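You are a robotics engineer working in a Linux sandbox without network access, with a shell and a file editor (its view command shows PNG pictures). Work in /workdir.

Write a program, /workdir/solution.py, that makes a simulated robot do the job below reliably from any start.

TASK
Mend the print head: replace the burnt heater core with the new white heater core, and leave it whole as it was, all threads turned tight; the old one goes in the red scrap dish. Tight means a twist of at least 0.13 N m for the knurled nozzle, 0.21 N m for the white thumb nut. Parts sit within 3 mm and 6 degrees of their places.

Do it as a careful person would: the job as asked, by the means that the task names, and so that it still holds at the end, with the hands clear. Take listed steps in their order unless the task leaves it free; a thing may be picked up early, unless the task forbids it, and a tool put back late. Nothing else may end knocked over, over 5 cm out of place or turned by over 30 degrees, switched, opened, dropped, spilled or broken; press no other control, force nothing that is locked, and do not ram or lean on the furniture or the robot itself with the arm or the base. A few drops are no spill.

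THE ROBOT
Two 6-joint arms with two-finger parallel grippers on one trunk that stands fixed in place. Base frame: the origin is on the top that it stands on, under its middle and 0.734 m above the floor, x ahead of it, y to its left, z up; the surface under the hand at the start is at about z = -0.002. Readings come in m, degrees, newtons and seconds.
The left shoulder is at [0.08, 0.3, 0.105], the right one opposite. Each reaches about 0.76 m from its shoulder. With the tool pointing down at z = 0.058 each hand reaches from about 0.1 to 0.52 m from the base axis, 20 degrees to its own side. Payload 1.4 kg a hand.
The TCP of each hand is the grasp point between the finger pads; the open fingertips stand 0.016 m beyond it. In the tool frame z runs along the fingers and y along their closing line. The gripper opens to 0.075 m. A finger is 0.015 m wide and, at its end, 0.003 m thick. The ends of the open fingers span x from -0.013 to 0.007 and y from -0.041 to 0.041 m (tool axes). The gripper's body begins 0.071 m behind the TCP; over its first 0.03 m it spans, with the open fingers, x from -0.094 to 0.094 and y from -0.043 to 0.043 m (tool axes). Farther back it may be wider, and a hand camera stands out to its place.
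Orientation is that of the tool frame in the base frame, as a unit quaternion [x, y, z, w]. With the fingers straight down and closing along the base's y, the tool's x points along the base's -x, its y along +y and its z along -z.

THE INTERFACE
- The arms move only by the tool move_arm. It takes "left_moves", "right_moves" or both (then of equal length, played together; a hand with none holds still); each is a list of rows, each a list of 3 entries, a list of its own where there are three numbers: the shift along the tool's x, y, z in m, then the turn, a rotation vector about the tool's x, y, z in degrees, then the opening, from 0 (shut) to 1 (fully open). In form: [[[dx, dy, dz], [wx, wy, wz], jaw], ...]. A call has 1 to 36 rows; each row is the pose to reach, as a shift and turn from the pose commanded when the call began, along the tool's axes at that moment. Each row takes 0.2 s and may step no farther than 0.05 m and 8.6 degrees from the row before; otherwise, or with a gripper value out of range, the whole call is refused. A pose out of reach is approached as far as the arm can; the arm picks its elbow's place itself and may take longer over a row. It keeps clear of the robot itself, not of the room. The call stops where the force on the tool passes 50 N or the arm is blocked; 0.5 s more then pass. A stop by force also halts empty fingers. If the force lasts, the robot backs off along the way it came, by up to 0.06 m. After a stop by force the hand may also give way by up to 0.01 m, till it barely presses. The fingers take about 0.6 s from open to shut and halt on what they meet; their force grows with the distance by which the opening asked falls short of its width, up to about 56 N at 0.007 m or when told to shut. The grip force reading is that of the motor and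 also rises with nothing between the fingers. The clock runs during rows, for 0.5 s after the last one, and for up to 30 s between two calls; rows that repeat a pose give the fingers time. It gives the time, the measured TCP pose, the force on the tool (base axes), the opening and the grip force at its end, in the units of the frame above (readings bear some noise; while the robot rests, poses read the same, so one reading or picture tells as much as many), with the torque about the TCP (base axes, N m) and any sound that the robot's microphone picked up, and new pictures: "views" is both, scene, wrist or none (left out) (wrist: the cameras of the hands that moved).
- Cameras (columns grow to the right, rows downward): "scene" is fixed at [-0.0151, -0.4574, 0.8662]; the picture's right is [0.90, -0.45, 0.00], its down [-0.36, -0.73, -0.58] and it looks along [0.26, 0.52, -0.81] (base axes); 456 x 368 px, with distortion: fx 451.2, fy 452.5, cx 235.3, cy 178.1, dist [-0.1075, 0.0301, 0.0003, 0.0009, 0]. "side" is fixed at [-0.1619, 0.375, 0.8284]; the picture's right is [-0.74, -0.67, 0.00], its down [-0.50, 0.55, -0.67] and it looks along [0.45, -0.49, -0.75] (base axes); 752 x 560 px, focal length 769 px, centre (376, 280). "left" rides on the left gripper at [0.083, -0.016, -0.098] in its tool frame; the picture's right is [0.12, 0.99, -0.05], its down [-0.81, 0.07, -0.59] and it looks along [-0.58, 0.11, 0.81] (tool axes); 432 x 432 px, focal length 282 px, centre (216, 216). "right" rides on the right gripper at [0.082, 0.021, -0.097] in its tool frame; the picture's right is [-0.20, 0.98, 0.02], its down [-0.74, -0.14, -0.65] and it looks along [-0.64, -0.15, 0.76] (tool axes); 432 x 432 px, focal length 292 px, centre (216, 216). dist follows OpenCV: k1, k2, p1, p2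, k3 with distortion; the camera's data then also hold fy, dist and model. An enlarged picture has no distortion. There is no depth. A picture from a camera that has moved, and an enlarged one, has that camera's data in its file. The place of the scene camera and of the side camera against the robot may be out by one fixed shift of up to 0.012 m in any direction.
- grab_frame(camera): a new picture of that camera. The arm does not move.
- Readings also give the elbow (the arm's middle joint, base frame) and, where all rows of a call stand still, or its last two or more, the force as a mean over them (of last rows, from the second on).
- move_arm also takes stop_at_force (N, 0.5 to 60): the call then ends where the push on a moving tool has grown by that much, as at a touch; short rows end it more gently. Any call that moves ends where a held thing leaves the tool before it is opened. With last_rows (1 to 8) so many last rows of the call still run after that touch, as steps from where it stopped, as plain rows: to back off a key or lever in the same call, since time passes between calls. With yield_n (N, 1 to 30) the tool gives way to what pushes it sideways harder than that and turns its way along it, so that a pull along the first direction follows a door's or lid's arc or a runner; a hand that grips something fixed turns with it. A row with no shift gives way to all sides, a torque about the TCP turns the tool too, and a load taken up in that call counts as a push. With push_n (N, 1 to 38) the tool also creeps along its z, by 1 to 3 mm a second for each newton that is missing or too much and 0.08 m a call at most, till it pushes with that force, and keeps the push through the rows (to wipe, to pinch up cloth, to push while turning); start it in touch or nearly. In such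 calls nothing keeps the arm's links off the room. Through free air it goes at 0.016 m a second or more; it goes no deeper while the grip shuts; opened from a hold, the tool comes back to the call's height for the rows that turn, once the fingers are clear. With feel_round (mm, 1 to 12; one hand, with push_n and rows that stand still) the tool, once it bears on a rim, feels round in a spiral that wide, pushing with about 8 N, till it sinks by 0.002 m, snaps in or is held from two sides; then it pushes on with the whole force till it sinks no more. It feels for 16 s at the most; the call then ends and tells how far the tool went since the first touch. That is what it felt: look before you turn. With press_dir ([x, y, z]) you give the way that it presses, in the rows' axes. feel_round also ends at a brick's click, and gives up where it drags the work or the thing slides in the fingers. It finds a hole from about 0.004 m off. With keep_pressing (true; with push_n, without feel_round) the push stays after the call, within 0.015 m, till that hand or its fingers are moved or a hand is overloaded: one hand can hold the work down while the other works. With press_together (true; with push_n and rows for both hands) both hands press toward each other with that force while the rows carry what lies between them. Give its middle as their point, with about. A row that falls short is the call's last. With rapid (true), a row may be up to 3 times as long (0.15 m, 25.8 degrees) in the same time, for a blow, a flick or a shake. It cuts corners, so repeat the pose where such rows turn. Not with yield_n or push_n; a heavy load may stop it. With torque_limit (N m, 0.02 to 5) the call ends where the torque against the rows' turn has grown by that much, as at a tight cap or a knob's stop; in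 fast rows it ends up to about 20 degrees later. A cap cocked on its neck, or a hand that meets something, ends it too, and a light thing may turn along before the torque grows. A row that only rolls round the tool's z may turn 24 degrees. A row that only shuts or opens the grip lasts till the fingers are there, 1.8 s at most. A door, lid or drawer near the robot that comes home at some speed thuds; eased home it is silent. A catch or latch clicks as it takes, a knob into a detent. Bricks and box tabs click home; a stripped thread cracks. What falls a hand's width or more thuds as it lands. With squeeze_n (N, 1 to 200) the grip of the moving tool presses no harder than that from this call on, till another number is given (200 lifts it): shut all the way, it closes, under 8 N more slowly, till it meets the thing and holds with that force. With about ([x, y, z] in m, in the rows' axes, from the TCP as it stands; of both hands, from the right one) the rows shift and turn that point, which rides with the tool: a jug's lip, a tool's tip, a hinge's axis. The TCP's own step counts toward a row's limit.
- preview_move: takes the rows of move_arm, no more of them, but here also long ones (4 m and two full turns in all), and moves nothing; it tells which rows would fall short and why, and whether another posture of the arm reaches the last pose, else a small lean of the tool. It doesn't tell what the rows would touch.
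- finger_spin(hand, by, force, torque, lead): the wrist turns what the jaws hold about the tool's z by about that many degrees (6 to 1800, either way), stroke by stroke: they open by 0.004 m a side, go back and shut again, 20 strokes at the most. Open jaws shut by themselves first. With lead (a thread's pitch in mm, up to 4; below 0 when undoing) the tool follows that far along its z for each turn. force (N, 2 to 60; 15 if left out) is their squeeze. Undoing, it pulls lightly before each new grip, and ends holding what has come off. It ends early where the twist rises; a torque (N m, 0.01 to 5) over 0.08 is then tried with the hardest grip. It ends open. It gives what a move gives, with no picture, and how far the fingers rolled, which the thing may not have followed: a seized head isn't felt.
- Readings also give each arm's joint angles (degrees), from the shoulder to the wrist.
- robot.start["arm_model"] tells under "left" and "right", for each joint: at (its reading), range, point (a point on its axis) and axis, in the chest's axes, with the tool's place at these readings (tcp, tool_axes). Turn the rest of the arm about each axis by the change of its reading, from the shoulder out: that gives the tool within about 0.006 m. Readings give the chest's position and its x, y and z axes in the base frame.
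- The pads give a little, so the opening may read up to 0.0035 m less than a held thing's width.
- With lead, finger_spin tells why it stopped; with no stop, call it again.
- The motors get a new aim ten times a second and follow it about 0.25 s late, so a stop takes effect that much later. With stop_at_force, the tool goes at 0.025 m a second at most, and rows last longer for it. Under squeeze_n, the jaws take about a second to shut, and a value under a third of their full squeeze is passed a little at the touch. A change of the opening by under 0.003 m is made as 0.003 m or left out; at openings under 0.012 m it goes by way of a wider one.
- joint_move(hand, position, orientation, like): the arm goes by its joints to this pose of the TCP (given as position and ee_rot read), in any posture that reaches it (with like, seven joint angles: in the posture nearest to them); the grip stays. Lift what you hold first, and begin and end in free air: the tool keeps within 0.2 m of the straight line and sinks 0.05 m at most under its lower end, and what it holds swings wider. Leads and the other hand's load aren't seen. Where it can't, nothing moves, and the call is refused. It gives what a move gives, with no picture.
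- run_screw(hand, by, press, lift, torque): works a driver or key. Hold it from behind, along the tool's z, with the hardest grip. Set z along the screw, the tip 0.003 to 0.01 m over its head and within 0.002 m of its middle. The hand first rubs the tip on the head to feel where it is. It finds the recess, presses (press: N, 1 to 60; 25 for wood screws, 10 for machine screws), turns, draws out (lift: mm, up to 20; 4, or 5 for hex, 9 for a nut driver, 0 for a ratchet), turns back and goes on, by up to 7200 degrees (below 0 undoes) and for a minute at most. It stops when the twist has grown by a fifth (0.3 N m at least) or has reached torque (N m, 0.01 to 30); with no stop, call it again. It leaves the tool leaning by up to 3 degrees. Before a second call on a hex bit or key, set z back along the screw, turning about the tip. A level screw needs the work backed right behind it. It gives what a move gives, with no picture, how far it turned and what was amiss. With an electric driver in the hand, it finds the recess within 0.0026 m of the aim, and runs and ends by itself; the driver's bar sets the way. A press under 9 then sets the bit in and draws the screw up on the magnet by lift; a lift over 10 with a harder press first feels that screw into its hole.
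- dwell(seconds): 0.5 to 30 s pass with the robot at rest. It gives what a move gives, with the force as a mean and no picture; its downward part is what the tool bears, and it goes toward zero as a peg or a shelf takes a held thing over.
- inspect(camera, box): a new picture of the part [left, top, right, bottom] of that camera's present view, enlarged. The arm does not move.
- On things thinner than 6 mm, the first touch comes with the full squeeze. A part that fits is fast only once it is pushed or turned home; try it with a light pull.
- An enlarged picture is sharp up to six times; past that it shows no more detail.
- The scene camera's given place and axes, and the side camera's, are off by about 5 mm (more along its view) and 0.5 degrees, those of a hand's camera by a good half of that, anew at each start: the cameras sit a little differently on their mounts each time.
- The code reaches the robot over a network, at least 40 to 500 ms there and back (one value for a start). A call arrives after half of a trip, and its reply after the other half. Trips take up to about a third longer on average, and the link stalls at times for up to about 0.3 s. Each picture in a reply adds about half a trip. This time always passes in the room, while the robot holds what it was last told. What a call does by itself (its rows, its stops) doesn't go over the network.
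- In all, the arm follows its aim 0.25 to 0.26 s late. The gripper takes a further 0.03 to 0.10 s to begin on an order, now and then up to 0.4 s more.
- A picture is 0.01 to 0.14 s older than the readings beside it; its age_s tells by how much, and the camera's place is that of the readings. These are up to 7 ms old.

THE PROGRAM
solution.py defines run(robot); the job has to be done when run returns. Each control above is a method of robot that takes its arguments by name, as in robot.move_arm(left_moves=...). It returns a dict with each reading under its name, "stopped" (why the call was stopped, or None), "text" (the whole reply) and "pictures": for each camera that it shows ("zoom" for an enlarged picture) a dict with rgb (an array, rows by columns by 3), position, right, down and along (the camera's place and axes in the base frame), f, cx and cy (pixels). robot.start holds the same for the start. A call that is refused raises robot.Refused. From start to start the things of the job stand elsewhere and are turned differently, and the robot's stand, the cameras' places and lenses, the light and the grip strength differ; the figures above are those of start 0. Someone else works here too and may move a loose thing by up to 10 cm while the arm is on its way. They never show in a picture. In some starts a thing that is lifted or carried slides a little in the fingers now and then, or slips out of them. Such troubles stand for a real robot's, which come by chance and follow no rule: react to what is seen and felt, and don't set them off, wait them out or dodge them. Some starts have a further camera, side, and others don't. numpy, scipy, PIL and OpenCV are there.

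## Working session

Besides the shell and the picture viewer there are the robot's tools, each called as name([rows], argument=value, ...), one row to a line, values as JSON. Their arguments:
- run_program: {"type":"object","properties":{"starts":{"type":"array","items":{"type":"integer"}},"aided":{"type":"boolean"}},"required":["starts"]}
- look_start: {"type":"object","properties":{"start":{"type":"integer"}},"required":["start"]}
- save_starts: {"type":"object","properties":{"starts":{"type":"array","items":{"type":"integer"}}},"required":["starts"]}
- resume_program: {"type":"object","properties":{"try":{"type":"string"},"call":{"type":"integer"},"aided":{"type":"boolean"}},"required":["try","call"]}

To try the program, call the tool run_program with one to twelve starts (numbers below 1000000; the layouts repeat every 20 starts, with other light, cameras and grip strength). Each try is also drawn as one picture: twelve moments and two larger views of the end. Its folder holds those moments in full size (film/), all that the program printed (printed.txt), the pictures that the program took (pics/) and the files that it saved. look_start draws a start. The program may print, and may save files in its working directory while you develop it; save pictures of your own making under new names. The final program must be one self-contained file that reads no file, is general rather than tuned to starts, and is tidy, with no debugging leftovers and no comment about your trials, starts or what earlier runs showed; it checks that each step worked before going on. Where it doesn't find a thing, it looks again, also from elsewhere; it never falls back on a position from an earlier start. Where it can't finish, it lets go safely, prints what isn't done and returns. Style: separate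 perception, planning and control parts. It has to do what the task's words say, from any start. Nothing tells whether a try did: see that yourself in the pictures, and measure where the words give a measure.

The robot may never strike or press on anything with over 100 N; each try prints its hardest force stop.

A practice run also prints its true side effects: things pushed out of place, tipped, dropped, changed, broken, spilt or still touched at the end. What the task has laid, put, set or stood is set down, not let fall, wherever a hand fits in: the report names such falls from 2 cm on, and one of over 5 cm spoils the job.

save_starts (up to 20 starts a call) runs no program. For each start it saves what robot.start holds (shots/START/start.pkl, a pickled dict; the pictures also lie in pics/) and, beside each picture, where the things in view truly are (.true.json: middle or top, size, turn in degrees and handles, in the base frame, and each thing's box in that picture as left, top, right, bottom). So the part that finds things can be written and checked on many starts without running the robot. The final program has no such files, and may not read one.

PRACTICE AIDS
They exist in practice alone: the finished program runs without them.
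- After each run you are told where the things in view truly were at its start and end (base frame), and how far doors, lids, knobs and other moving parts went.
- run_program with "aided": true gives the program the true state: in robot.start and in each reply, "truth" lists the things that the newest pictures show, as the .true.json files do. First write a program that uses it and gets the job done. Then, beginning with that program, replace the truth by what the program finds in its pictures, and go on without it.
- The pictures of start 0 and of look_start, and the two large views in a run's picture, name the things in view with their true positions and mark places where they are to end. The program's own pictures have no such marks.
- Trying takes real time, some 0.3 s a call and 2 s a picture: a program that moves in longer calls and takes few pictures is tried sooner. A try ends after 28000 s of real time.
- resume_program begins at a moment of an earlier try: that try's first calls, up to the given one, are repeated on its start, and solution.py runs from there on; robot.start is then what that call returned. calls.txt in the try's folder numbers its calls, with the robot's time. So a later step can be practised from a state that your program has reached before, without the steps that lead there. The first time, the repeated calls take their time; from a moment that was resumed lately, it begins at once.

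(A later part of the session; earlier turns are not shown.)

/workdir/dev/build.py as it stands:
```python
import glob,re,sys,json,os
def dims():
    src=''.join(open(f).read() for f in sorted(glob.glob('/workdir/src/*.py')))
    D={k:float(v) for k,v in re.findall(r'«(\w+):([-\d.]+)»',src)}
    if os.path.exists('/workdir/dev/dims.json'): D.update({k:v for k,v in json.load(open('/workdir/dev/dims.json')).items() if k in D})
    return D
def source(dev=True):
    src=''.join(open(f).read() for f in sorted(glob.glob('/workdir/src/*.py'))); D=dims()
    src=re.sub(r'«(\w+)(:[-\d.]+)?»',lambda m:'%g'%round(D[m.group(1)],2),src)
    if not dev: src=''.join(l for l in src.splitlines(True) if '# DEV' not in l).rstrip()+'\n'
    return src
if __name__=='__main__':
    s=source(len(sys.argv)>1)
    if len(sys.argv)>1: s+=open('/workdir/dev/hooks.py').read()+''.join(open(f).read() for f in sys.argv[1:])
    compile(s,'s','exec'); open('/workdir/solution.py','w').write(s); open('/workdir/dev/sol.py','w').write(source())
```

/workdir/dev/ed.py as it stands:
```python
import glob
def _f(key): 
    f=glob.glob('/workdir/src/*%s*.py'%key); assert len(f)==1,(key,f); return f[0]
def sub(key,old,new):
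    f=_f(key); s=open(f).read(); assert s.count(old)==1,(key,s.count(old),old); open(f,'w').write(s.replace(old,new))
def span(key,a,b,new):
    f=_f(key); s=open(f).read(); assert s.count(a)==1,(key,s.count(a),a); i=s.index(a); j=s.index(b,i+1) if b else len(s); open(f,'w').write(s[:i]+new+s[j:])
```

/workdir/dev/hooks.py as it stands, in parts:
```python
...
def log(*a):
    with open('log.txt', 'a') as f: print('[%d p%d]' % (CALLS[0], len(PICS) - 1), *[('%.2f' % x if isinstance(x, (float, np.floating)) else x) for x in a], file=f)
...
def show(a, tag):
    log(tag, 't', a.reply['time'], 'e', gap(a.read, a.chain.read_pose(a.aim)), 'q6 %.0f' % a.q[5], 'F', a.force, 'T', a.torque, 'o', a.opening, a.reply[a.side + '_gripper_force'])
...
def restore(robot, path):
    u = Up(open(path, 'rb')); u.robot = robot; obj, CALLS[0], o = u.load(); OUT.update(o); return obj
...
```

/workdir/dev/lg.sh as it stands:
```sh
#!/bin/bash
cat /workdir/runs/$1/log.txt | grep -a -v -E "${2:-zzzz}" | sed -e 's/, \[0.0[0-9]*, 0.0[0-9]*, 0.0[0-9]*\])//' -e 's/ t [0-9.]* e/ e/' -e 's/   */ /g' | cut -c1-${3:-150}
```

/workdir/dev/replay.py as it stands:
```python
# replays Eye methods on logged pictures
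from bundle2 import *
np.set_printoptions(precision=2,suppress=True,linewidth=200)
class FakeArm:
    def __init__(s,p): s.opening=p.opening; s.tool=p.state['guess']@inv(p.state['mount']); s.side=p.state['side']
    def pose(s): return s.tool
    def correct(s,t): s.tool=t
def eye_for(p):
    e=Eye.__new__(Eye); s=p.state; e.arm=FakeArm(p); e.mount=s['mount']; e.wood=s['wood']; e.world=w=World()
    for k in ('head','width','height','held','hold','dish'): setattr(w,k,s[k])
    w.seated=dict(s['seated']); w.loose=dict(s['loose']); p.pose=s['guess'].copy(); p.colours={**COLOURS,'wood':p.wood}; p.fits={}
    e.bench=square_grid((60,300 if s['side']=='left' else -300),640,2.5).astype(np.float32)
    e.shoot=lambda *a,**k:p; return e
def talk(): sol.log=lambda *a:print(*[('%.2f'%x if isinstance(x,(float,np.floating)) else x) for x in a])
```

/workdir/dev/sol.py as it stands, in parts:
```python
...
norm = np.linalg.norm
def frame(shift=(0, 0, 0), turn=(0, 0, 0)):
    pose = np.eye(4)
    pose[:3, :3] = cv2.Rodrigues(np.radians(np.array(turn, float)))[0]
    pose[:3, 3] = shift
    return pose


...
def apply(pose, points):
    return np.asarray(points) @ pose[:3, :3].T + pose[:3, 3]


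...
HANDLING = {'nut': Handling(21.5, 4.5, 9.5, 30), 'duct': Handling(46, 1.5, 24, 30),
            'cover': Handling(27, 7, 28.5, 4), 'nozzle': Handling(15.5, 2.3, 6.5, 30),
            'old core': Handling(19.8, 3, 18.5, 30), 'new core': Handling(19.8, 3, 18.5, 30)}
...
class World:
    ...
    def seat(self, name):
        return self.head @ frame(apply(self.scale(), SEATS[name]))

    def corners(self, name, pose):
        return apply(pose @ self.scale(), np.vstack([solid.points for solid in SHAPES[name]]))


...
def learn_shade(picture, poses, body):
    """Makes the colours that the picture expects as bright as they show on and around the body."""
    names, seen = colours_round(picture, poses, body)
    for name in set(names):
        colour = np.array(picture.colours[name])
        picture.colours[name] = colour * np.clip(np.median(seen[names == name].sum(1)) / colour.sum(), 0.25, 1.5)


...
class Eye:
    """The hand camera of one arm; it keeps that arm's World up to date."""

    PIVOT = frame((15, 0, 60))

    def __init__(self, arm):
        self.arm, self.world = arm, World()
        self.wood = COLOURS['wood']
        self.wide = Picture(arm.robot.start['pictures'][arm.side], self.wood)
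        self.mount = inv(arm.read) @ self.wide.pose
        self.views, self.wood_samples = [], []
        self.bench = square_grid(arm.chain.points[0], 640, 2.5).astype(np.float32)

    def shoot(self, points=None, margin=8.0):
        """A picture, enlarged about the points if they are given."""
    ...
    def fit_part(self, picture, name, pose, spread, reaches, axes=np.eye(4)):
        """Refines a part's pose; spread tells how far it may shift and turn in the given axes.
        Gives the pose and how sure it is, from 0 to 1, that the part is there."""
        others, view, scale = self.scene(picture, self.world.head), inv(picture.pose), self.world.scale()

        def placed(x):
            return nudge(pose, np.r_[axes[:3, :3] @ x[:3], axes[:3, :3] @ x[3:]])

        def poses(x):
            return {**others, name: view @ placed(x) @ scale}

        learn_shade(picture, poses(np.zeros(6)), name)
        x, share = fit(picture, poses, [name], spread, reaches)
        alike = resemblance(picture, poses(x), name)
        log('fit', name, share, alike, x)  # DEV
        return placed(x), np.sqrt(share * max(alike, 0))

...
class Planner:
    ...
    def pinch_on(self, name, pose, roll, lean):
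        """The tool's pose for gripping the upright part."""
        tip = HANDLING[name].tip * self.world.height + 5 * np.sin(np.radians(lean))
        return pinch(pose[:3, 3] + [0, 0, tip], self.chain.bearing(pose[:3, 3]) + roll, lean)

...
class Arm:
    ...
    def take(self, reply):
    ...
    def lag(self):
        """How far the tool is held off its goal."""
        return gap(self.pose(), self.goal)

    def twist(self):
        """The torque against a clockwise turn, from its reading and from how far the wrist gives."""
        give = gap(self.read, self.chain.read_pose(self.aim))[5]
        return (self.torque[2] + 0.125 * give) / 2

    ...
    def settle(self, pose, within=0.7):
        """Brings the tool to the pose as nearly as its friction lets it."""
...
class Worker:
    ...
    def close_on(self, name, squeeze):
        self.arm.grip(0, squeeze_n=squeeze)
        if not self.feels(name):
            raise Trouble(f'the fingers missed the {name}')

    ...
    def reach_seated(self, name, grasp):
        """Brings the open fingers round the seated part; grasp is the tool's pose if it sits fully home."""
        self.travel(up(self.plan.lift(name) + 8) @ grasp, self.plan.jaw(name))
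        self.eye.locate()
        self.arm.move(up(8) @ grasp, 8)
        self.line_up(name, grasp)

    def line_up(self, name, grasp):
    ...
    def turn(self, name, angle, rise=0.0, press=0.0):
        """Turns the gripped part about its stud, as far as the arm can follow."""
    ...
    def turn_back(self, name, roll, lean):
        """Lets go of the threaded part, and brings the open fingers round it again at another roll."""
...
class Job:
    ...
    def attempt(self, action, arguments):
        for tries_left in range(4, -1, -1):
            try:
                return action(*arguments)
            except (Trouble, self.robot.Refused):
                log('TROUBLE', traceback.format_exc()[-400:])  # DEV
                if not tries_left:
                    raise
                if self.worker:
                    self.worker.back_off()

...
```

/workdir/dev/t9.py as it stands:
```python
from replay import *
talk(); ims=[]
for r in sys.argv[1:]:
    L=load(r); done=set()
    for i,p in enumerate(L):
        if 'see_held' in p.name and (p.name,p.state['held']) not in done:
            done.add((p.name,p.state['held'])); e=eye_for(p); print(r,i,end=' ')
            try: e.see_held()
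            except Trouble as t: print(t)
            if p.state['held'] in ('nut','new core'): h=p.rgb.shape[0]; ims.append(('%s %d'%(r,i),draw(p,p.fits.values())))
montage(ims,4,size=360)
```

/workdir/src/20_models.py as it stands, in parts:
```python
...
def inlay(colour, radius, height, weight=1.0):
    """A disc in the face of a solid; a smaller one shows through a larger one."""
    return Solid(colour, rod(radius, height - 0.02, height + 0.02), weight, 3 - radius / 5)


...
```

View /workdir/pics/a.png

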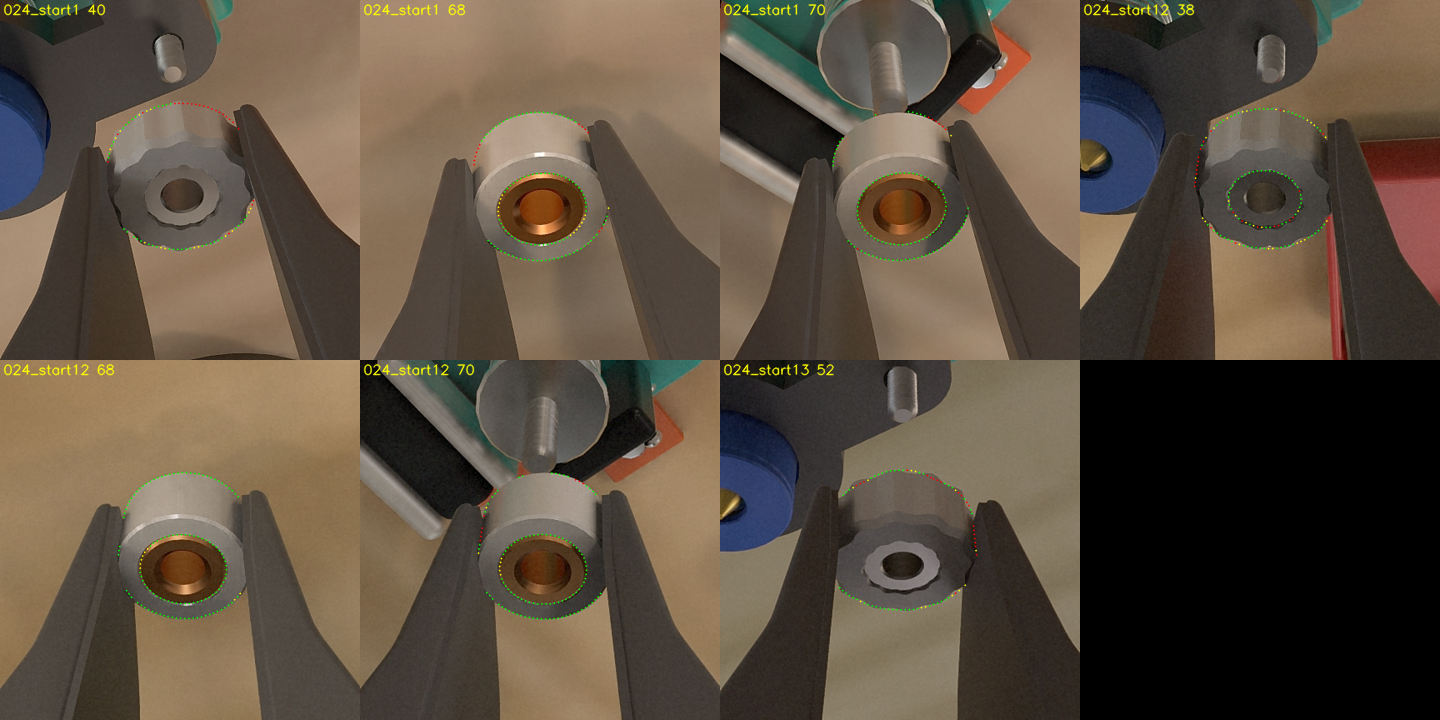

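```bash
cd /workdir/dev && python3 - <<'E'
from ed import *
sub('20_',"3 - radius / 5","6 - radius / 2")
sub('38_','''        learn_shade(picture, poses(np.zeros(6)), name)
''','''        if norm(apply(view, pose[:3, 3])) < self.SHADE:
            learn_shade(picture, poses(np.zeros(6)), name)
''')
sub('38_','''    PIVOT = frame((15, 0, 60))
''','''    PIVOT = frame((15, 0, 60))
    SHADE = 190.0  # things this near the camera lie in the hand's shade
''')
sub('70_',"log('TROUBLE', traceback.format_exc()[-400:])","log('TROUBLE', sys.exc_info()[1], [f.name for f in traceback.extract_tb(sys.exc_info()[2])][1:])")
E
cd ..; python3 dev/build.py dev/full.py; python3 dev/check.py
```

```text
undefined self in top
long lines [719, 1594] lines 1672
```

run_program(starts=[1,12,13,19], aided=true)

```text
start 1: the program ran to its end; ended at 3050 s after 1661 calls; force stops 0; side effects: none; picture: runs/025_start1/film.png
truly, at the start (base frame, m): white heater core middle [0.306, 0.015, -0.001], turned -44.0 degrees; black fan duct middle [0.208, -0.076, 0.076], turned -101.0 degrees; silicone cover middle [0.21, -0.064, 0.079], turned -101.0 degrees; white thumb nut middle [0.202, -0.101, 0.087], turned -101.0 degrees; red scrap dish top [0.174, -0.195, -0.003], turned -103.0 degrees; fan bracket middle [0.379, 0.226, 0.002], turned 2.0 degrees; yellow thumb nut middle [0.257, 0.278, 0.0], turned -90.0 degrees; print head leaflet middle [0.516, -0.156, 0.119], turned -96.0 degrees; control board leaflet middle [0.588, 0.316, 0.119], turned -101.0 degrees; blue heat sink middle [0.222, 0.372, 0.006], turned -106.0 degrees; blue heat sink middle [0.208, 0.327, 0.006], turned -106.0 degrees; stepper driver middle [0.347, 0.479, -0.002], turned -134.0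 degrees; orange honeycomb basket middle [0.276, -0.471, 0.058], turned 25.0 degrees; heat sink strip middle [0.227, 0.395, -0.003], turned -106.0 degrees; blue heat sink middle [0.235, 0.417, 0.006], turned -106.0 degrees; stepper driver middle [0.435, 0.495, -0.002], turned -143.0 degrees
truly, at the end (base frame, m): white heater core middle [0.21, -0.065, 0.072], turned 26.0 degrees; black fan duct middle [0.208, -0.077, 0.076], turned -101.0 degrees; knurled nozzle middle [0.21, -0.064, 0.085], turned -74.0 degrees; silicone cover middle [0.21, -0.064, 0.079], turned -104.0 degrees; white thumb nut middle [0.202, -0.101, 0.087], turned 28.0 degrees; burnt heater core middle [0.172, -0.194, 0.003], turned 168.0 degrees; red scrap dish top [0.174, -0.195, -0.003], turned -103.0 degrees; yellow thumb nut middle [0.257, 0.278, 0.0], turned -90.0 degrees; silica bead jar middle [0.226, 0.13, 0.049], turned -70.0 degrees; fan bracket middle [0.379, 0.226, 0.002], turned 2.0 degrees; blue heat sink middle [0.208, 0.327, 0.006], turned -106.0 degrees; blue heat sink middle [0.222, 0.372, 0.006], turned -106.0 degrees; blue heat sink middle [0.235, 0.417, 0.006], turned -106.0 degrees; control board leaflet middle [0.588, 0.316, 0.119], turned -101.0 degrees; heat sink strip middle [0.227, 0.395, -0.003], turned -106.0 degrees; red scrap dish middle [0.174, -0.195, 0.004], turned -103.0 degrees

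start 12: the program ran to its end; ended at 1023 s after 569 calls; force stops 0; side effects: none; picture: runs/025_start12/film.png
truly, at the start (base frame, m): white heater core middle [0.249, 0.092, 0.0], turned 77.0 degrees; black fan duct middle [0.218, -0.095, 0.072], turned -98.0 degrees; silicone cover middle [0.219, -0.084, 0.075], turned -98.0 degrees; white thumb nut middle [0.215, -0.119, 0.083], turned -164.0 degrees; red scrap dish top [0.092, -0.099, -0.002], turned -121.0 degrees; print head leaflet middle [0.473, -0.244, 0.11], turned -90.0 degrees; control board leaflet middle [0.56, 0.301, 0.11], turned -98.0 degrees; stepper driver middle [0.397, 0.42, -0.001], turned -59.0 degrees; fan bracket middle [0.345, 0.155, 0.002], turned -43.0 degrees; blue heat sink middle [0.239, 0.285, 0.006], turned -92.0 degrees; blue heat sink middle [0.241, 0.329, 0.006], turned -92.0 degrees; heat sink strip middle [0.24, 0.352, -0.003], turned -92.0 degrees; yellow thumb nut middle [0.232, 0.143, 0.0], turned -84.0 degrees; red scrap dish middle [0.092, -0.099, 0.004], turned -121.0 degrees
truly, at the end (base frame, m): white heater core middle [0.22, -0.084, 0.069], turned 155.0 degrees; black fan duct middle [0.219, -0.096, 0.072], turned -98.0 degrees; knurled nozzle middle [0.219, -0.084, 0.081], turned 95.0 degrees; silicone cover middle [0.219, -0.084, 0.075], turned -83.0 degrees; white thumb nut middle [0.215, -0.119, 0.082], turned -14.0 degrees; burnt heater core middle [0.087, -0.102, 0.003], turned -144.0 degrees; red scrap dish top [0.092, -0.099, -0.002], turned -121.0 degrees; blue heat sink middle [0.239, 0.285, 0.006], turned -92.0 degrees; blue heat sink middle [0.241, 0.329, 0.006], turned -92.0 degrees; control board leaflet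 middle [0.56, 0.301, 0.11], turned -98.0 degrees; heat sink strip middle [0.24, 0.352, -0.003], turned -92.0 degrees; yellow thumb nut middle [0.247, 0.216, 0.0], turned -89.0 degrees; stepper driver middle [0.341, 0.438, -0.001], turned -74.0 degrees; stepper driver middle [0.397, 0.42, -0.001], turned -59.0 degrees; fan bracket middle [0.345, 0.155, 0.002], turned -43.0 degrees; red scrap dish middle [0.092, -0.099, 0.004], turned -121.0 degrees

start 13: the program ran to its end; ended at 1099 s after 573 calls; force stops 0; side effects: none; picture: runs/025_start13/film.png
truly, at the start (base frame, m): white heater core middle [0.26, 0.278, -0.003], turned -97.0 degrees; black fan duct middle [0.287, 0.164, 0.086], turned -96.0 degrees; knurled nozzle middle [0.287, 0.177, 0.098], turned -11.0 degrees; silicone cover middle [0.287, 0.177, 0.09], turned -96.0 degrees; white thumb nut middle [0.283, 0.136, 0.1], turned 81.0 degrees; red scrap dish top [0.162, 0.052, -0.005], turned -79.0 degrees; fan bracket middle [0.399, 0.446, 0.001], turned -35.0 degrees; red honeycomb divider middle [0.505, -0.293, 0.163], turned 159.0 degrees; print head leaflet middle [0.52, 0.107, 0.126], turned -89.0 degrees; distilled water bottle middle [0.207, 0.456, 0.091], turned -26.0 degrees; yellow thumb nut middle [0.287, 0.5, -0.002], turned -73.0 degrees; red scrap dish middle [0.162, 0.052, 0.002], turned -79.0 degrees; control board leaflet middle [0.647, 0.636, 0.126], turned -96.0 degrees; heat sink strip middle [0.311, 0.688, -0.005], turned -80.0 degrees; blue heat sink middle [0.309, 0.714, 0.005], turned -80.0 degrees
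truly, at the end (base frame, m): white heater core middle [0.287, 0.177, 0.082], turned 165.0 degrees; black fan duct middle [0.286, 0.164, 0.086], turned -96.0 degrees; knurled nozzle middle [0.287, 0.177, 0.097], turned -64.0 degrees; silicone cover middle [0.287, 0.177, 0.09], turned -95.0 degrees; white thumb nut middle [0.283, 0.136, 0.099], turned 78.0 degrees; burnt heater core middle [0.161, 0.056, 0.001], turned -117.0 degrees; red scrap dish top [0.162, 0.052, -0.005], turned -79.0 degrees; red honeycomb divider middle [0.505, -0.293, 0.163], turned 159.0 degrees; print head leaflet middle [0.52, 0.107, 0.126], turned -89.0 degrees; red scrap dish middle [0.162, 0.052, 0.002], turned -79.0 degrees; distilled water bottle middle [0.207, 0.456, 0.091], turned -26.0 degrees

start 19: the program ran to its end; ended at 1104 s after 604 calls; force stops 0; side effects: none; picture: runs/025_start19/film.png
truly, at the start (base frame, m): white heater core middle [0.497, 0.375, 0.006], turned -111.0 degrees; black fan duct middle [0.363, 0.161, 0.099], turned -149.0 degrees; silicone cover middle [0.374, 0.168, 0.103], turned -149.0 degrees; white thumb nut middle [0.338, 0.147, 0.114], turned -162.0 degrees; red scrap dish top [0.318, 0.278, 0.003], turned -112.0 degrees; red scrap dish middle [0.318, 0.278, 0.01], turned -112.0 degrees; yellow thumb nut middle [0.551, 0.384, 0.006], turned -158.0 degrees; yellow thumb nut middle [0.595, 0.406, 0.006], turned 173.0 degrees; fan bracket middle [0.617, 0.19, 0.009], turned -50.0 degrees; print head leaflet middle [0.388, -0.038, 0.133], turned -158.0 degrees; blue heat sink middle [0.705, 0.404, 0.014], turned -115.0 degrees; blue heat sink middle [0.727, 0.452, 0.014], turned -115.0 degrees; heat sink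 strip middle [0.736, 0.477, 0.003], turned -115.0 degrees; blue heat sink middle [0.749, 0.5, 0.014], turned -115.0 degrees
truly, at the end (base frame, m): white heater core middle [0.375, 0.169, 0.095], turned 170.0 degrees; black fan duct middle [0.363, 0.16, 0.1], turned -149.0 degrees; knurled nozzle middle [0.374, 0.168, 0.111], turned -16.0 degrees; silicone cover middle [0.374, 0.168, 0.103], turned -180.0 degrees; white thumb nut middle [0.338, 0.147, 0.113], turned 18.0 degrees; burnt heater core middle [0.319, 0.278, 0.01], turned -160.0 degrees; red scrap dish top [0.318, 0.278, 0.003], turned -112.0 degrees; print head leaflet middle [0.388, -0.038, 0.133], turned -158.0 degrees; red scrap dish middle [0.318, 0.278, 0.01], turned -112.0 degrees
```

```bash
cd /workdir; grep -a -E "TROUBLE|REPLY" runs/025_*/log.txt | cut -c1-200; dev/lg.sh 025_start12 'head |mount|cal |^ |^$|route|best cost' 130 | sed -n '/CHECKPOINT 8/,$p' | grep -a -v -E "fit (nut|nozzle)" | head -150
```

```text
runs/025_start1/log.txt:[189 p49] REPLY move_arm None ['heard: pop']
runs/025_start1/log.txt:[904 p119] TROUBLE the nozzle does not get tight ['install', 'screw_down']
runs/025_start1/log.txt:[1507 p160] REPLY move_arm None ['heard: snap']
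runs/025_start12/log.txt:[166 p47] REPLY move_arm None ['heard: pop']
runs/025_start12/log.txt:[422 p106] REPLY move_arm None ['heard: snap']
runs/025_start13/log.txt:[191 p55] REPLY move_arm None ['heard: pop']
runs/025_start13/log.txt:[435 p116] REPLY move_arm None ['heard: snap']
runs/025_start19/log.txt:[193 p51] REPLY move_arm None ['heard: pop']
runs/025_start19/log.txt:[422 p106] TROUBLE the cover has been moved ['install', 'fetch']
runs/025_start19/log.txt:[468 p117] REPLY move_arm None ['heard: snap']
[254 p64] CHECKPOINT 8 call 254 t 435.60
[256 p65] fit new core 1.00 0.87 [-0.25 0.67 1.5 0. -0. -0. ]
[256 p65] fetch [264.04 87.7 -1.06] level -2.73 miss [ -2.4 3.36 -49.41 -0.01 0.07 -0.05]
[258 p66] fit new core 0.99 0.86 [-0.38 0.41 0.93 -0. -0. -0. ]
[258 p66] fetch [262.82 88.7 -0.13] level -2.73 miss [ -2.47 1.48 -22.8 0.21 0.12 -0.05]
[261 p67] fit new core 0.93 0.82 [-1.36 0.79 0. -0. -0. -0. ]
[261 p67] fetch [261.47 89.48 -0.12] level -2.73 miss [-1.99 0.91 0.38 0.08 0.15 0.06]
[264 p68] fit new core 0.95 0.85 [ 1.22 -0.65 0.42 -0. -0. -0. ]
[264 p68] fetch [262.68 88.83 0.3 ] level -2.73 miss [ 0.96 -0.28 0.95 0.12 -0.11 0.05]
[268 p69] fit new core 0.99 0.86 [ 0.07 0.07 0.48 0.04 -1.38 -0. ]
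[271 p71] fit new core 0.94 0.77 [ 0.07 -0. -0.09 -0.06 -0.18 -0. ]
[271 p71] hover [ 0.68 2.01 6.6 -0.23 0.23 -0.2 ] bias [ 0.04 0.52 -0.11 -0.26 -0.13 0.16]
[276 p73] fit new core 0.95 0.79 [ 0.13 0.03 -0.13 -0.06 0.11 -0. ]
[276 p73] hover [ 0.45 -0.07 -0.16 -0.07 0.17 0.07] bias [ 0.29 0.55 -0.33 -0.19 -0.25 0.16]
[277 p73] slide 12.50 [ 0.5 0.85 14.19 0.03 -0.04 0.17] [-0.4 -0.5 1.2]
[278 p73] slide 8.12 [ 0.45 0.28 10.16 -0.02 0.06 0.17] [-0.4 0.5 -0.2]
[279 p73] slide 3.75 [ 0.29 0.23 5.63 -0.07 0.16 0.07] [-0.6 0.4 0. ]
[280 p73] slide -0.63 [ 0.03 0.51 1.08 0.03 -0.04 0.17] [-0.1 0. 0.6]
[281 p73] slide -5.00 [ 0.45 0.71 -0.32 0.13 0. 0.17] [ 0.4 -0.1 3.1]
[285 p74] fit new core 0.97 0.73 [ 0.02 -0.02 0.27 0.01 0.01 0. ]
[285 p74] STEP fit the nozzle
[285 p74] CHECKPOINT 9 call 285 t 486.80
[285 p74] stroke nozzle [(105, 0)] 105 0
[287 p75] fetch [ 261.63 -357.98 -4.08] level -2.73 miss [ -2.65 0.12 -52.28 0.07 -0.01 -0.05]
[289 p76] fetch [ 261.81 -357.94 -4.24] level -2.73 miss [ -1.44 -0.04 -24.31 0. 0.15 0.21]
[292 p77] fetch [ 262.04 -357.47 -3.97] level -2.73 miss [-0.34 0.18 0.42 0.09 0.04 -0.05]
[299 p80] hover [ 1.93 -0.24 7.37 -0.03 0.63 -0.27] bias [ 0.56 -0.66 -0.59 -0.35 0.16 -0.09]
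[304 p82] hover [0.15 0. 0.7 0.15 0.2 0.11] bias [ 0.45 -0.41 -0.65 -0.29 0.06 -0.06]
[305 p82] slide 1.80 [ 0.2 -0.18 3.11 0.13 0.09 0.11] [-0.7 -1.1 1.1]
[306 p82] slide -1.00 [ 0.17 -0.06 3.15 0.09 -0.12 0.1 ] [0.6 0. 2.9]
[311 p83] stroke nozzle [(105, 0)] 105 0
[316 p85] line up nozzle 2.23 [ 2.04 -0.35 5.95 -0.01 -0.27 -0.43] bias [ 0.62 -0.54 -0.56 -0.23 0.06 -0.12]
[319 p86] line up nozzle 2.21 [-0.22 0.47 -0.77 -0.06 0.09 0.04] bias [ 0.56 -0.6 -0.73 -0.23 0.16 -0.01]
[321 p86] run down 0.02 0.01 [ 0.05 -0.01 0.01] [ 0.3 -1. -2.32 -0.43 0.03 0.16]
[323 p87] line up nozzle 1.73 [ 0.94 -0.54 1.36 -0.23 0.05 -0.35] bias [ 0.79 -1.25 -0.26 -0.28 0.1 -0.15]
[326 p87] run down 0.01 0.01 [-0.03 0.01 -0.01] [ 1.14 -1.85 -1.15 -0.7 -0.18 0.18]
[328 p88] line up nozzle 1.04 [ 0.22 0.76 1.68 0.05 0.18 -0.05] bias [ 0.06 -0.24 -0.36 -0.24 0.18 0.01]
[331 p88] run down 0.04 0.01 [-0.01 -0.02 0.03] [-0.09 0.14 -1.36 -0.39 0.4 0.45]
[333 p89] line up nozzle 0.79 [ 0.77 -0.49 0.39 0.11 -0.06 -0.36] bias [ 0.82 -0.7 -0.55 -0.25 0.18 -0.16]
[335 p89] run down 0.06 0.01 [-0.05 -0.04 0.04] [ 0.07 -0.04 -1.61 -0.51 -0.05 0.68]
[337 p90] line up nozzle 0.24 [ 0.7 0.24 1.02 0.02 0.16 -0.11] bias [ 0.53 -0.88 -0.44 -0.28 0.16 -0.16]
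[340 p90] run down 0.04 0.01 [ 0.01 -0.04 -0.01] [ 0.09 -0.19 -1.41 -0.23 0.27 0.69]
[342 p91] line up nozzle 0.27 [ 0.47 0.43 1.19 0.22 -0.29 -0.09] bias [ 0.46 -1. -0.52 -0.22 0.09 -0.13]
[345 p91] run down 0.05 0.01 [ 0.02 -0.07 0.05] [-0.19 -0.49 -1.08 -0.27 -0. 0.46]
[347 p92] line up nozzle 0.34 [ 0.48 0.58 0.47 -0.22 0.13 -0.17] bias [ 0.75 -1.01 -0.43 -0.17 0.15 -0.11]
[349 p92] tighten 97.21 0.09 [0.15 0.01 0.09] [ 0.19 -0.36 0.19 -0.15 -0.22 0.92] [-0.3 -1.3 1.5]
[350 p92] tighten 89.21 0.16 [0.02 0.03 0.19] [ 0.26 -0.18 0.02 -0.14 -0.31 1.31] [1.9 0.4 1. ]
[351 p92] tighten 82.87 0.17 [-0.07 0.14 0.15] [ 0.19 0.08 0. -0.46 -0.16 1.69] [1.5 1.5 1.6]
[352 p92] tighten 76.72 0.20 [-0.01 0.03 0.18] [ 0.22 -0.15 0.11 -0.28 -0.25 2.03] [ 0.4 -1.3 0.8]
[353 p92] tighten 72.39 0.22 [-0.01 0.15 0.2 ] [ 0.06 0.17 0.08 -0.19 -0.45 2.1 ] [ 0.2 -0.7 -0.1]
[354 p92] tighten 68.78 0.19 [-0.02 0.13 0.18] [ 0.12 0.35 0. -0.21 -0.36 1.85] [ 0.3 -0.6 1.1]
[355 p92] tighten 63.89 0.19 [-0.04 0.09 0.18] [ 0.22 0.19 -0.03 -0.36 -0.28 1.8 ] [ 0.6 -0.9 -2. ]
[356 p92] tighten 58.85 0.22 [-0.13 -0.13 0.19] [ 0.41 0.3 0. -0.18 -0.3 2.22] [-1.2 2.6 1.7]
[357 p92] tighten 55.36 0.26 [-0.04 0.27 0.24] [ 0.45 0.27 -0.15 -0.21 -0.2 2.5 ] [ 1.2 -0.9 0.7]
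[358 p92] tighten 53.35 0.27 [ 0.05 -0.01 0.3 ] [ 0.45 0.26 -0.19 -0.34 -0.04 2.14] [-0.2 -0.2 0.3]
[359 p92] tighten 51.35 0.26 [-0.07 0.21 0.26] [ 0.62 0.17 -0.21 -0.13 -0.17 2.26] [ 0. -1. 1.3]
[360 p92] tighten 49.34 0.26 [-0.04 0.22 0.22] [ 0.49 0.09 -0.28 -0.1 -0.16 2.63] [ 0.3 -0.7 0.8]
[361 p92] tighten 47.34 0.25 [-0.01 -0.04 0.27] [ 0.56 0.18 -0.29 -0.2 -0.15 2.11] [ 0.1 0.5 -0.1]
[362 p92] tighten 45.33 0.22 [-0.05 0.21 0.22] [ 0.41 0.4 -0.27 -0.31 -0.29 1.91] [ 1. -0.4 -0.9]
[363 p92] tighten 41.64 0.20 [-0.07 0.2 0.17] [ 0.32 0.53 -0.24 -0.16 -0.5 2.1 ] [ 0.3 -1.1 -0.6]
[364 p92] tighten 37.30 0.13 [-0.06 0.16 0.11] [ 0.59 0.44 -0.25 -0.15 -0.38 1.41] [ 1.1 -0.8 -0.6]
[365 p92] tighten 29.28 0.21 [0.06 0.11 0.21] [ 0.34 -0.01 -0.3 -0.24 -0.07 1.87] [-0.4 -4.4 -1.3]
[366 p92] tighten 25.15 0.22 [0.06 0.12 0.2 ] [ 0.85 -0.05 -0.42 -0.26 -0.11 2.22] [ 0.1 -1.3 -0.2]
[367 p92] tighten 21.88 0.20 [0.04 0.1 0.21] [ 0.94 -0.18 -0.44 -0.19 -0.09 1.81] [ 1. -1.1 0.4]
[368 p92] tighten 17.56 0.21 [-0.01 0.09 0.21] [ 0.83 -0.43 -0.46 -0.29 -0.19 1.91] [-0.5 -2.1 -0.2]
[369 p92] tighten 13.59 0.19 [-0.04 0.1 0.18] [ 0.9 -0.48 -0.55 -0.26 -0.32 1.89] [0.3 0.6 0.3]
[370 p92] tighten 8.81 0.24 [0.1 0.16 0.23] [ 0.68 -0.55 -0.47 -0.28 -0.34 2.29] [ 1. -1.1 -0.1]
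[371 p92] tighten 6.54 0.28 [-0.14 -0.06 0.3 ] [ 0.61 -0.69 -0.45 -0.39 -0.28 2.29] [-2.6 -2.7 -1.5]
[372 p92] tighten 4.53 0.26 [-0.07 0.05 0.27] [ 0.76 -0.75 -0.54 -0.31 -0.11 2.25] [ 1.3 -0.7 0.2]
[373 p92] tighten 2.52 0.33 [-0.04 0.04 0.35] [ 0.66 -0.62 -0.52 -0.38 -0.41 2.65] [-1.1 -0.2 -0.4]
[376 p93] STEP fit the cover
[376 p93] CHECKPOINT 10 call 376 t 650.50
[378 p94] fit cover 1.00 0.96 [ 0.31 -0.24 -0.79 0. -0. -0. ]
[378 p94] fetch [233.74 18.91 -2.15] level -2.73 miss [ -0.97 0.36 -50.68 -0.27 0.04 0.03]
[380 p95] fit cover 0.98 0.97 [ 0.24 -0.12 0.24 0. -0. -0. ]
[380 p95] fetch [233.3 19.46 -1.91] level -2.73 miss [ -2.27 1.29 -23.27 0.05 -0.11 -0.09]
[383 p96] fit cover 0.97 0.96 [-0.12 0.18 0.33 0. -0. 0. ]
[383 p96] fetch [233.18 19.65 -1.58] level -2.73 miss [-0.98 0.39 0.67 0.12 -0.12 0.03]
[387 p97] fit cover 0.97 0.97 [-0.55 0.36 0.04 0. -0. 0. ]
[387 p97] fetch [232.63 20.01 -1.54] level -2.73 miss [-0.29 -0.49 -0.56 -0.21 0.03 0.14]
[390 p98] fit cover 0.29 0.85 [-0.11 -0.01 0.27 -0. -0.09 0. ]
[393 p100] fit cover 0.28 0.82 [-0.04 -0.01 0.12 -0. 0.12 0. ]
[393 p100] hover [ 0.6 0.37 5.76 -0.25 0.26 -0.07] bias [-0.11 0.29 0.23 -0.28 -0.1 0.13]
[398 p102] fit cover 0.29 0.81 [-0.12 -0.02 0.12 -0.01 -0. -0. ]
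[398 p102] hover [ 0.61 0.39 -0.51 -0.06 0.05 -0.13] bias [ 0.37 0.03 0.03 -0.19 -0.1 0.08]
[401 p104] fit cover 0.30 0.81 [ 0.01 -0.01 0.05 -0. 0.13 0. ]
[401 p104] hover [-0.2 -0.49 0.09 -0.19 0.15 -0.07] bias [ 0.33 -0.07 0.1 -0.17 -0.19 -0.02]
[402 p104] slide 21.42 [-0.22 0.02 22.13 -0.04 0.09 0.03] [-0.1 -0.8 -0.9]
[403 p104] slide 16.14 [ 0.31 0.37 18.19 0.06 -0.12 0.02] [ 0.8 -0.9 0.1]
[404 p104] slide 10.85 [-0.04 0.03 12.79 0.06 -0.12 0.02] [-0.3 -0.4 0.8]
[405 p104] slide 5.57 [ 0.02 -0. 7.08 0.06 -0.12 0.02] [0.1 0.1 0.1]
[406 p104] slide 0.28 [ 0.17 0.13 2.18 0.16 -0.07 -0.08] [0.4 0.9 0. ]
[407 p104] slide -5.00 [ 0.49 0.05 -0.1 0.21 -0.18 -0.23] [-1. -0.7 2.9]
[411 p105] fit cover 0.97 0.92 [-0.01 -0. 0.76 0. -0.01 -0. ]
[418 p106] push 6 [ 1.15 0.35 1.04 0.09 -0.04 -0.08] [-0.2 -0.3 6.2]
[419 p106] push 10 [ 0.64 0.59 0.76 0.14 -0.14 0.07] [ 0. -0.6 10.2]
[420 p106] push 14 [ 0.94 0.69 0.39 0.19 -0.25 0.07] [ 0.5 0.4 14.3]
[421 p106] push 18 [ 1.14 1. -0.01 0.19 -0.25 0.07] [-0.7 0.7 18.3]
[422 p106] REPLY move_arm None ['heard: snap']
[422 p106] push 22 [ 1.04 1.25 -1.28 0.04 -0.44 0.06] [-1.5 -0.4 19.5]
[426 p107] fit cover 0.97 0.92 [ 0.01 0. -0.22 0.01 0. -0. ]
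[426 p107] STEP fit the duct
[426 p107] CHECKPOINT 11 call 426 t 729.90
[428 p108] fit duct 0.87 0.85 [-1.28 -0.6 0.43 0. -0. 0.06]
[428 p108] fetch [ 262.42 -250.74 -3.89] level -2.73 miss [ -2.92 0.72 -49.42 0.14 0.09 -0.22]
[430 p109] fit duct 0.86 0.85 [-0.18 -0.15 -0.19 0. -0. 0.29]
[430 p109] fetch [ 262.49 -250.32 -4.08] level -2.73 miss [ -1.02 0.39 -24.1 0.16 -0.13 0.07]
[434 p110] fit duct 0.77 0.83 [ 0.46 0.41 0.07 -0. -0. -0.09]
[434 p110] fetch [ 262.95 -249.9 -4.01] level -2.73 miss [ 0.55 -0. 0.22 0.13 -0.1 -0.35]
[437 p111] fit duct 0.86 0.91 [ 0.03 0.07 0.1 0.11 -0.04 -1.24]
[440 p113] fit duct 0.93 0.94 [ 0.13 0.03 -0.14 0.08 0.24 0.28]
[440 p113] hover [ 1.62 -0.52 8.3 -0.23 -0.11 -0.57] bias [ 0.85 0.2 -0.16 -0.43 0.04 -0.09]
[445 p115] fit duct 0.85 0.94 [-0.01 -0.01 -0.01 0.03 0. -0.07]
[445 p115] hover [-0.29 -0.27 -0.08 -0.08 0.01 0.01] bias [ 0.47 0.31 -0. -0.46 -0.11 0. ]
[446 p115] slide 17.41 [ 0.08 0.32 18.37 0.15 -0.09 0.01] [-0.6 0. 0.6]
[447 p115] slide 11.80 [ 0.33 0.48 13.07 0.15 -0.09 0.01] [0.1 0.1 0.5]
[448 p115] slide 6.20 [-0.43 -0.01 6.97 0.07 -0.16 0.08] [-0.8 0.5 0.1]
[449 p115] slide 0.60 [ 0.32 0.12 2.37 0.07 -0.17 0.08] [-0.1 -0.2 0.8]
[450 p115] slide -5.00 [ 0.44 0.23 0.29 0.23 -0.18 0.08] [0.8 2.3 4. ]
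[454 p116] fit duct 0.83 0.94 [ 0.08 -0.01 -0.35 -0.03 0.02 0.03]
[454 p116] STEP fit the nut
[454 p116] CHECKPOINT 12 call 454 t 775.20
[454 p116] stroke nut [(105, 0)] 105 0
[456 p117] fetch [172.23 32.19 0.98] level -2.73 miss [ -0.66 -1.2 -51.77 -0.13 -0.06 0.01]
[458 p118] fetch [172.58 32.59 0.87] level -2.73 miss [ -0.38 0.77 -22.91 0.09 -0.17 -0.09]
[462 p119] fetch [172.33 33.47 0.21] level -2.73 miss [-0.54 1.78 -0.76 0.17 -0.1 -0.25]
[465 p120] fetch [172.4 33.95 0.01] level -2.73 miss [ 0.26 0.71 0.15 0.25 -0.05 -0.09]
[471 p123] hover [-0.24 0.75 7.59 -0.28 -0.69 0.08] bias [-0.52 0.97 0.26 -0.34 -0.19 0.15]
[476 p125] hover [ 0.28 -0.6 -0.45 -0.11 -0.13 -0.29] bias [-0.32 0.75 0.05 -0.3 -0.06 0.08]
[477 p125] slide 4.47 [ 0.82 -0.04 7.36 -0.03 -0.27 -0.3 ] [-0.3 1.2 1.5]
[478 p125] slide 2.49 [ 0.61 0.17 7.18 0.08 -0.3 -0.3 ] [0.7 1.1 2.7]
[479 p125] slide 0.50 [-0.27 0.92 4.57 0.25 -0.11 -0.08] [0.7 2.4 3.5]
[484 p126] stroke nut [(105, 0)] 105 0
[489 p128] line up nut 4.17 [ 1.29 -0.97 2.96 0.03 -0.16 0.15] bias [-0.26 0.2 0.36 -0.26 -0.11 -0.04]
[492 p129] line up nut 4.27 [-0.09 -0.17 -0.25 -0.2 0.05 -0.27] bias [ 0.05 -0.13 0.34 -0.37 -0.18 -0.11]
[494 p129] run down 0.05 0.01 [ 0.02 -0.06 0.04] [-0.37 -0.26 -1.73 -0.28 -0.07 0.4 ]
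[496 p130] line up nut 3.89 [-0.19 0.1 1.32 0.18 0.03 -0.38] bias [-0.26 0.02 0.19 -0.33 -0.21 -0.11]
[499 p130] run down 0.04 0.01 [-0.01 -0.04 0.04] [ 0.02 -0.67 -1.18 -0.44 0.26 0.31]
[501 p131] line up nut 3.39 [ 0.44 0.58 2.24 0.07 0.02 -0.07] bias [-0.11 0.09 0.28 -0.41 -0.12 -0.16]
[504 p131] run down 0.01 0.01 [ 0.03 -0.08 0.01] [ 0.06 -0.38 -0.94 -0.37 0.15 0.11]
[506 p132] line up nut 3.00 [-0.6 0.53 1.66 0.19 -0.04 0.07] bias [-0.23 -0. 0.29 -0.41 -0.15 -0.13]
[509 p132] run down 0.05 0.01 [0. 0.1 0.04] [-0.04 -0.68 -1.16 -0.47 0.17 0.39]
[511 p133] line up nut 2.62 [ 0.28 0.35 1.08 -0.02 0.08 -0.05] bias [-0.3 -0.06 0.29 -0.42 -0.19 -0.03]
[514 p133] run down 0.04 0.01 [ 0.04 -0.13 0.02] [ 0.09 -0.85 -1.11 -0.52 0.28 0.39]
[516 p134] line up nut 2.22 [ 0.56 0.61 1.48 0.13 -0. -0.1 ] bias [ 0.32 -0.24 0.14 -0.33 -0.03 -0.19]
[519 p134] run down 0.05 0.01 [ 0.08 -0.15 0.04] [ 0.52 -1.25 -0.92 -0.57 -0.26 0.37]
[521 p135] line up nut 1.77 [-0.13 1. 2.03 -0. -0.06 0.21] bias [-0.05 0.12 0.25 -0.35 -0.12 -0.09]
[524 p135] run down 0.03 0.01 [ 0.01 -0.13 0.01] [-0.36 0.1 -0.56 -0.4 0.2 0.33]
[526 p136] line up nut 1.25 [ 0.17 0.1 1.58 0.07 0.22 -0. ] bias [ 0.2 -0.13 0.12 -0.33 -0.06 -0.09]
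[530 p136] run down 0.02 0.01 [ 0.02 -0.1 -0.01] [ 0.81 -1.42 -1.13 -0.32 -0.05 0.42]
```

```bash
cd /workdir && cat > dev/tw.py <<'E'
# compact view of screwing logs
import sys,re
for r in sys.argv[1:]:
    print('==',r); on=False; out=''
    for l in open('/workdir/runs/%s/log.txt'%r,errors='ignore'):
        w=l.split()
        if 'STEP' in l:
            on='fit the n' in l and 'core' not in l
            if out: print(out[:1500]); out=''
            if on: out=w[-1]+': '
        if not on: continue
        if 'line up' in l: out+=' |h%s'%w[5]
        elif 'run down' in l: out+=' r%d'%round(100*(float(w[4])-float(w[5])))
        elif '] tighten' in l: out+=' %d:%d'%(float(w[3]),round(100*float(w[4])))
        elif 'TROUBLE' in l: out+=' TROUBLE'
    if out: print(out[:1500])
E
python3 dev/tw.py 025_start1 025_start12 025_start13 025_start19
```

```text
== 025_start1
nozzle:  |h2.08 |h2.22 r1 |h1.57 r0 |h1.06 r6 |h0.57 r8 |h0.04 97:15 90:14 82:19 77:26 75:19 71:20 66:19 61:21 57:25 55:27 53:26 51:24 48:21 44:15 37:13 29:22 25:18 20:18 15:22 11:27 9:25 7:29 5:19 0:23 -2:16 -9:13 -17:18 -22:19 -28:20 -32:19 -37:26 -39:25 -41:24 -44:21 -48:19 -53:13 -60:18 -66:16 -72:25 -75:17 -81:24 -83:28 -85:25 -87:26 -89:21 -93:22 -97:15 |h0.04 r3 |h0.06 r4 |h0.04 |h0.09 97:20 92:25 90:22 86:19 81:14 74:13 66:21 62:20 57:18 51:22 48:24 46:25 44:26 42:23 39:20 34:14 27:17 21:22 17:21 13:16 7:21 3:26 1:26 0:26 -2:24 -5:20 -9:17 -15:17 -21:19 -27:23 -30:18 -35:11 -44:24 -46:27 -48:25 -50:24 -52:19 -57:15 -65:15 -71:21 -76:20 -80:19 -86:22 -89:21 -93:24 -96:20 |h0.07 r2 |h0.02 r5 |h0.00 |h0.10 97:15 89:26 87:24 85:23 82:23 79:19 74:18 69:16 62:21 58:21 54:21 50:20 46:22 42:27 40:26 38:27 36:24 33:21 29:16 23:14 15:22 12:20 7:16 0:23 -2:25 -4:26 -6:27 -8:24 -10:19 -15:17 -21:13 -29:23 -32:23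 -35:19 -40:17 -46:22 -50:23 -53:22 -56:19 -62:19 -67:12 -75:21 -78:20 -83:19 -88:18 -94:24 -96:24 |h0.05 r6 |h-0.00 r5 |h0.00 97:17 91:16 84:28 82:24 80:24 77:23 74:18 69:12 61:18 55:22 51:21 47:17 41:25 39:24 37:25 35:29 33:23 30:22 27:18 21:14 13:19 8:22 4:18 0:18 -6:23 -9:26 -11:23 -14:22 -17:18 -23:18 -28:16 -35:20 -39:20 -44:20 -49:21 -52:24 -55:28 -57:26 -59:25 -61:23 -64:24 -66:17 -72:14 -80:20 -84:25 -86:18 -92:17 -97:21 |h0.06 r7 |h0.00 97:16 90:20 86:15 79:29 77:23 74:22 70:18 65:12 57:18 51:19 46:22 43:18 37:21 33:27 31:26 29:26 27:24 25:23 22:17 16:12 8:20 4:2
nut:  |h4.15 |h4.24 r3 |h3.76 r6 |h3.42 |h3.51 r3 |h2.95 r4 |h2.54 r5 |h2.05 r5 |h1.57 r5 |h1.15 r3 |h0.76 |h0.65 r4 |h-0.03 r7 |h-0.13 r8 |h-0.11 97:19 89:23 81:29 75:31 71:36 69:41 67:36 65:34 62:33 58:30 53:22 45:35 42:40 40:40 38:42
== 025_start12
nozzle:  |h2.23 |h2.21 r1 |h1.73 r0 |h1.04 r3 |h0.79 r5 |h0.24 r3 |h0.27 r4 |h0.34 97:9 89:16 82:17 76:20 72:22 68:19 63:19 58:22 55:26 53:27 51:26 49:26 47:25 45:22 41:20 37:13 29:21 25:22 21:20 17:21 13:19 8:24 6:28 4:26 2:33
nut:  |h4.17 |h4.27 r4 |h3.89 r3 |h3.39 r0 |h3.00 r4 |h2.62 r3 |h2.22 r4 |h1.77 r2 |h1.25 r1 |h0.90 r2 |h0.39 r6 |h0.11 r6 |h0.13 r12 |h0.04 97:17 89:25 81:28 75:39 73:35 71:40 69:42
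== 025_start13
nozzle:  |h3.04 |h3.03 r-1 |h2.47 |h2.51 r0 |h1.94 r0 |h1.25 r4 |h0.68 r2 |h0.05 r5 |h-0.04 r4 |h-0.10 97:15 90:26 88:23 85:36
nut:  |h3.98 |h3.99 r1 |h3.54 r3 |h3.06 r1 |h2.52 |h2.49 r0 |h2.02 r4 |h1.56 r0 |h1.00 r-1 |h0.54 r1 |h0.01 r5 |h-0.47 r3 |h-0.98 r12 |h-1.01 97:26 90:35 87:40 85:37 83:44
== 025_start19
nozzle:  |h3.25 |h3.29 r-4 |h2.58 r2 |h1.88 r1 |h1.24 r2 |h0.56 r7 |h0.09 r10 |h0.15 97:18 91:29 89:28 87:34
nut:  |h5.05 |h4.98 r3 |h4.51 r6 |h3.90 r4 |h3.36 r4 |h2.84 |h2.86 r5 |h2.31 |h2.27 r4 |h1.68 r2 |h1.18 r1 |h0.64 r14 |h0.33 97:35 94:29 89:43 87:46
```

```bash
cd /workdir && sed -n '347,350p' runs/025_start12/calls.txt | cut -c1-400; grep -a "cal " runs/025_start{1,12,13,19}/log.txt | awk -F: '{a[$1]=$0} END{for(k in a) print a[k]}' | sed 's/  */ /g' | cut -c1-190
cat > dev/e1.py <<'E'
def main(robot):
    job = restore(robot, '/workdir/runs/025_start12/ck_10.pkl'); w = job.worker; arm, world = w.arm, w.world; arm.take(robot.start)
    name = 'nozzle'
    for k, (tip, dx) in enumerate(((2.3, 0), (0.3, 0), (4.3, 0), (2.3, 3), (2.3, -3))):
        HANDLING[name] = HANDLING[name]._replace(tip=tip)
        grasp = w.plan.pinch_on(name, world.seat(name), 60, 0) @ frame((dx, 0, 0))
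        if k == 0: w.reach_seated(name, grasp)
        else: w.turn_back(name, 60, 0); w.line_up(name, grasp)
        arm.settle(arm.goal, 0.5)
        w.close_on(name, 200); show(arm, 'grip'); T = []
        w.eye.shoot(world.corners(name, world.seat(name)), 14)
        for i in range(14):
            w.turn(name, -5); T.append(arm.twist())
        log('RES', tip, dx, (np.array(T) * 100).round(), np.mean(T[4:]), arm.lag(), arm.opening)
E
python3 dev/build.py dev/e1.py
```

```text
347 621.9 s inspect
348 623.3 s move_arm
349 624.3 s move_arm
350 625.3 s move_arm
runs/025_start13/log.txt:[43 p17] cal [ 0. 0.7 -1.44 1.42 0.25 2.88] [ 0. -0.04 0.12 0.66 1.11 -0. ] 103.86 110.94 [285. 175.01 -7.08]
runs/025_start12/log.txt:[41 p15] cal [-0.01 0.1 -1.44 -2.11 2.07 -2.14] [-0. -0.02 0.11 0.2 0.36 -0. ] 88.46 89.19 [233.32 -88.71 -1.73]
runs/025_start19/log.txt:[55 p20] cal [ 0.08 -0.9 -0.23 2.75 1.17 0.83] [ 0. 0.03 0.14 0.46 0.68 -0. ] 106.52 116.39 [362.76 171.71 2.44]
runs/025_start1/log.txt:[41 p15] cal [-0.06 0.14 -0.8 1.92 -0.02 2.49] [-0. 0.03 0.11 0.22 0.1 -0. ] 94.34 95.66 [202.62 -62.53 -3.43]
```

resume_program(try="025_start12", call=376, aided=true)

```text
start 12: the program ran to its end; ended at 793 s after 111 calls; force stops 0; side effects: ph nozzle is still touched; picture: runs/026_start12/film.png
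truly, at the start (base frame, m): white heater core middle [0.249, 0.092, 0.0], turned 77.0 degrees; black fan duct middle [0.218, -0.095, 0.072], turned -98.0 degrees; silicone cover middle [0.219, -0.084, 0.075], turned -98.0 degrees; white thumb nut middle [0.215, -0.119, 0.083], turned -164.0 degrees; red scrap dish top [0.092, -0.099, -0.002], turned -121.0 degrees; print head leaflet middle [0.473, -0.244, 0.11], turned -90.0 degrees; control board leaflet middle [0.56, 0.301, 0.11], turned -98.0 degrees; stepper driver middle [0.397, 0.42, -0.001], turned -59.0 degrees; fan bracket middle [0.345, 0.155, 0.002], turned -43.0 degrees; blue heat sink middle [0.239, 0.285, 0.006], turned -92.0 degrees; blue heat sink middle [0.241, 0.329, 0.006], turned -92.0 degrees; heat sink strip middle [0.24, 0.352, -0.003], turned -92.0 degrees; yellow thumb nut middle [0.232, 0.143, 0.0], turned -84.0 degrees; red scrap dish middle [0.092, -0.099, 0.004], turned -121.0 degrees
truly, at the end (base frame, m): white heater core middle [0.22, -0.084, 0.069], turned 152.0 degrees; black fan duct middle [0.246, -0.256, -0.001], turned -105.0 degrees; knurled nozzle middle [0.219, -0.084, 0.081], turned 84.0 degrees; silicone cover middle [0.219, 0.022, 0.006], turned -147.0 degrees; white thumb nut middle [0.16, 0.035, 0.0], turned -3.0 degrees; burnt heater core middle [0.087, -0.102, 0.003], turned -144.0 degrees; red scrap dish top [0.092, -0.099, -0.002], turned -121.0 degrees; red scrap dish middle [0.092, -0.099, 0.004], turned -121.0 degrees; yellow thumb nut middle [0.232, 0.143, 0.0], turned -84.0 degrees; fan bracket middle [0.345, 0.155, 0.002], turned -43.0 degrees; print head leaflet middle [0.473, -0.244, 0.11], turned -90.0 degrees; yellow thumb nut middle [0.247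, 0.216, 0.0], turned -89.0 degrees; blue heat sink middle [0.239, 0.285, 0.006], turned -92.0 degrees; blue heat sink middle [0.241, 0.329, 0.006], turned -92.0 degrees; control board leaflet middle [0.56, 0.301, 0.11], turned -98.0 degrees; heat sink strip middle [0.24, 0.352, -0.003], turned -92.0 degrees
```

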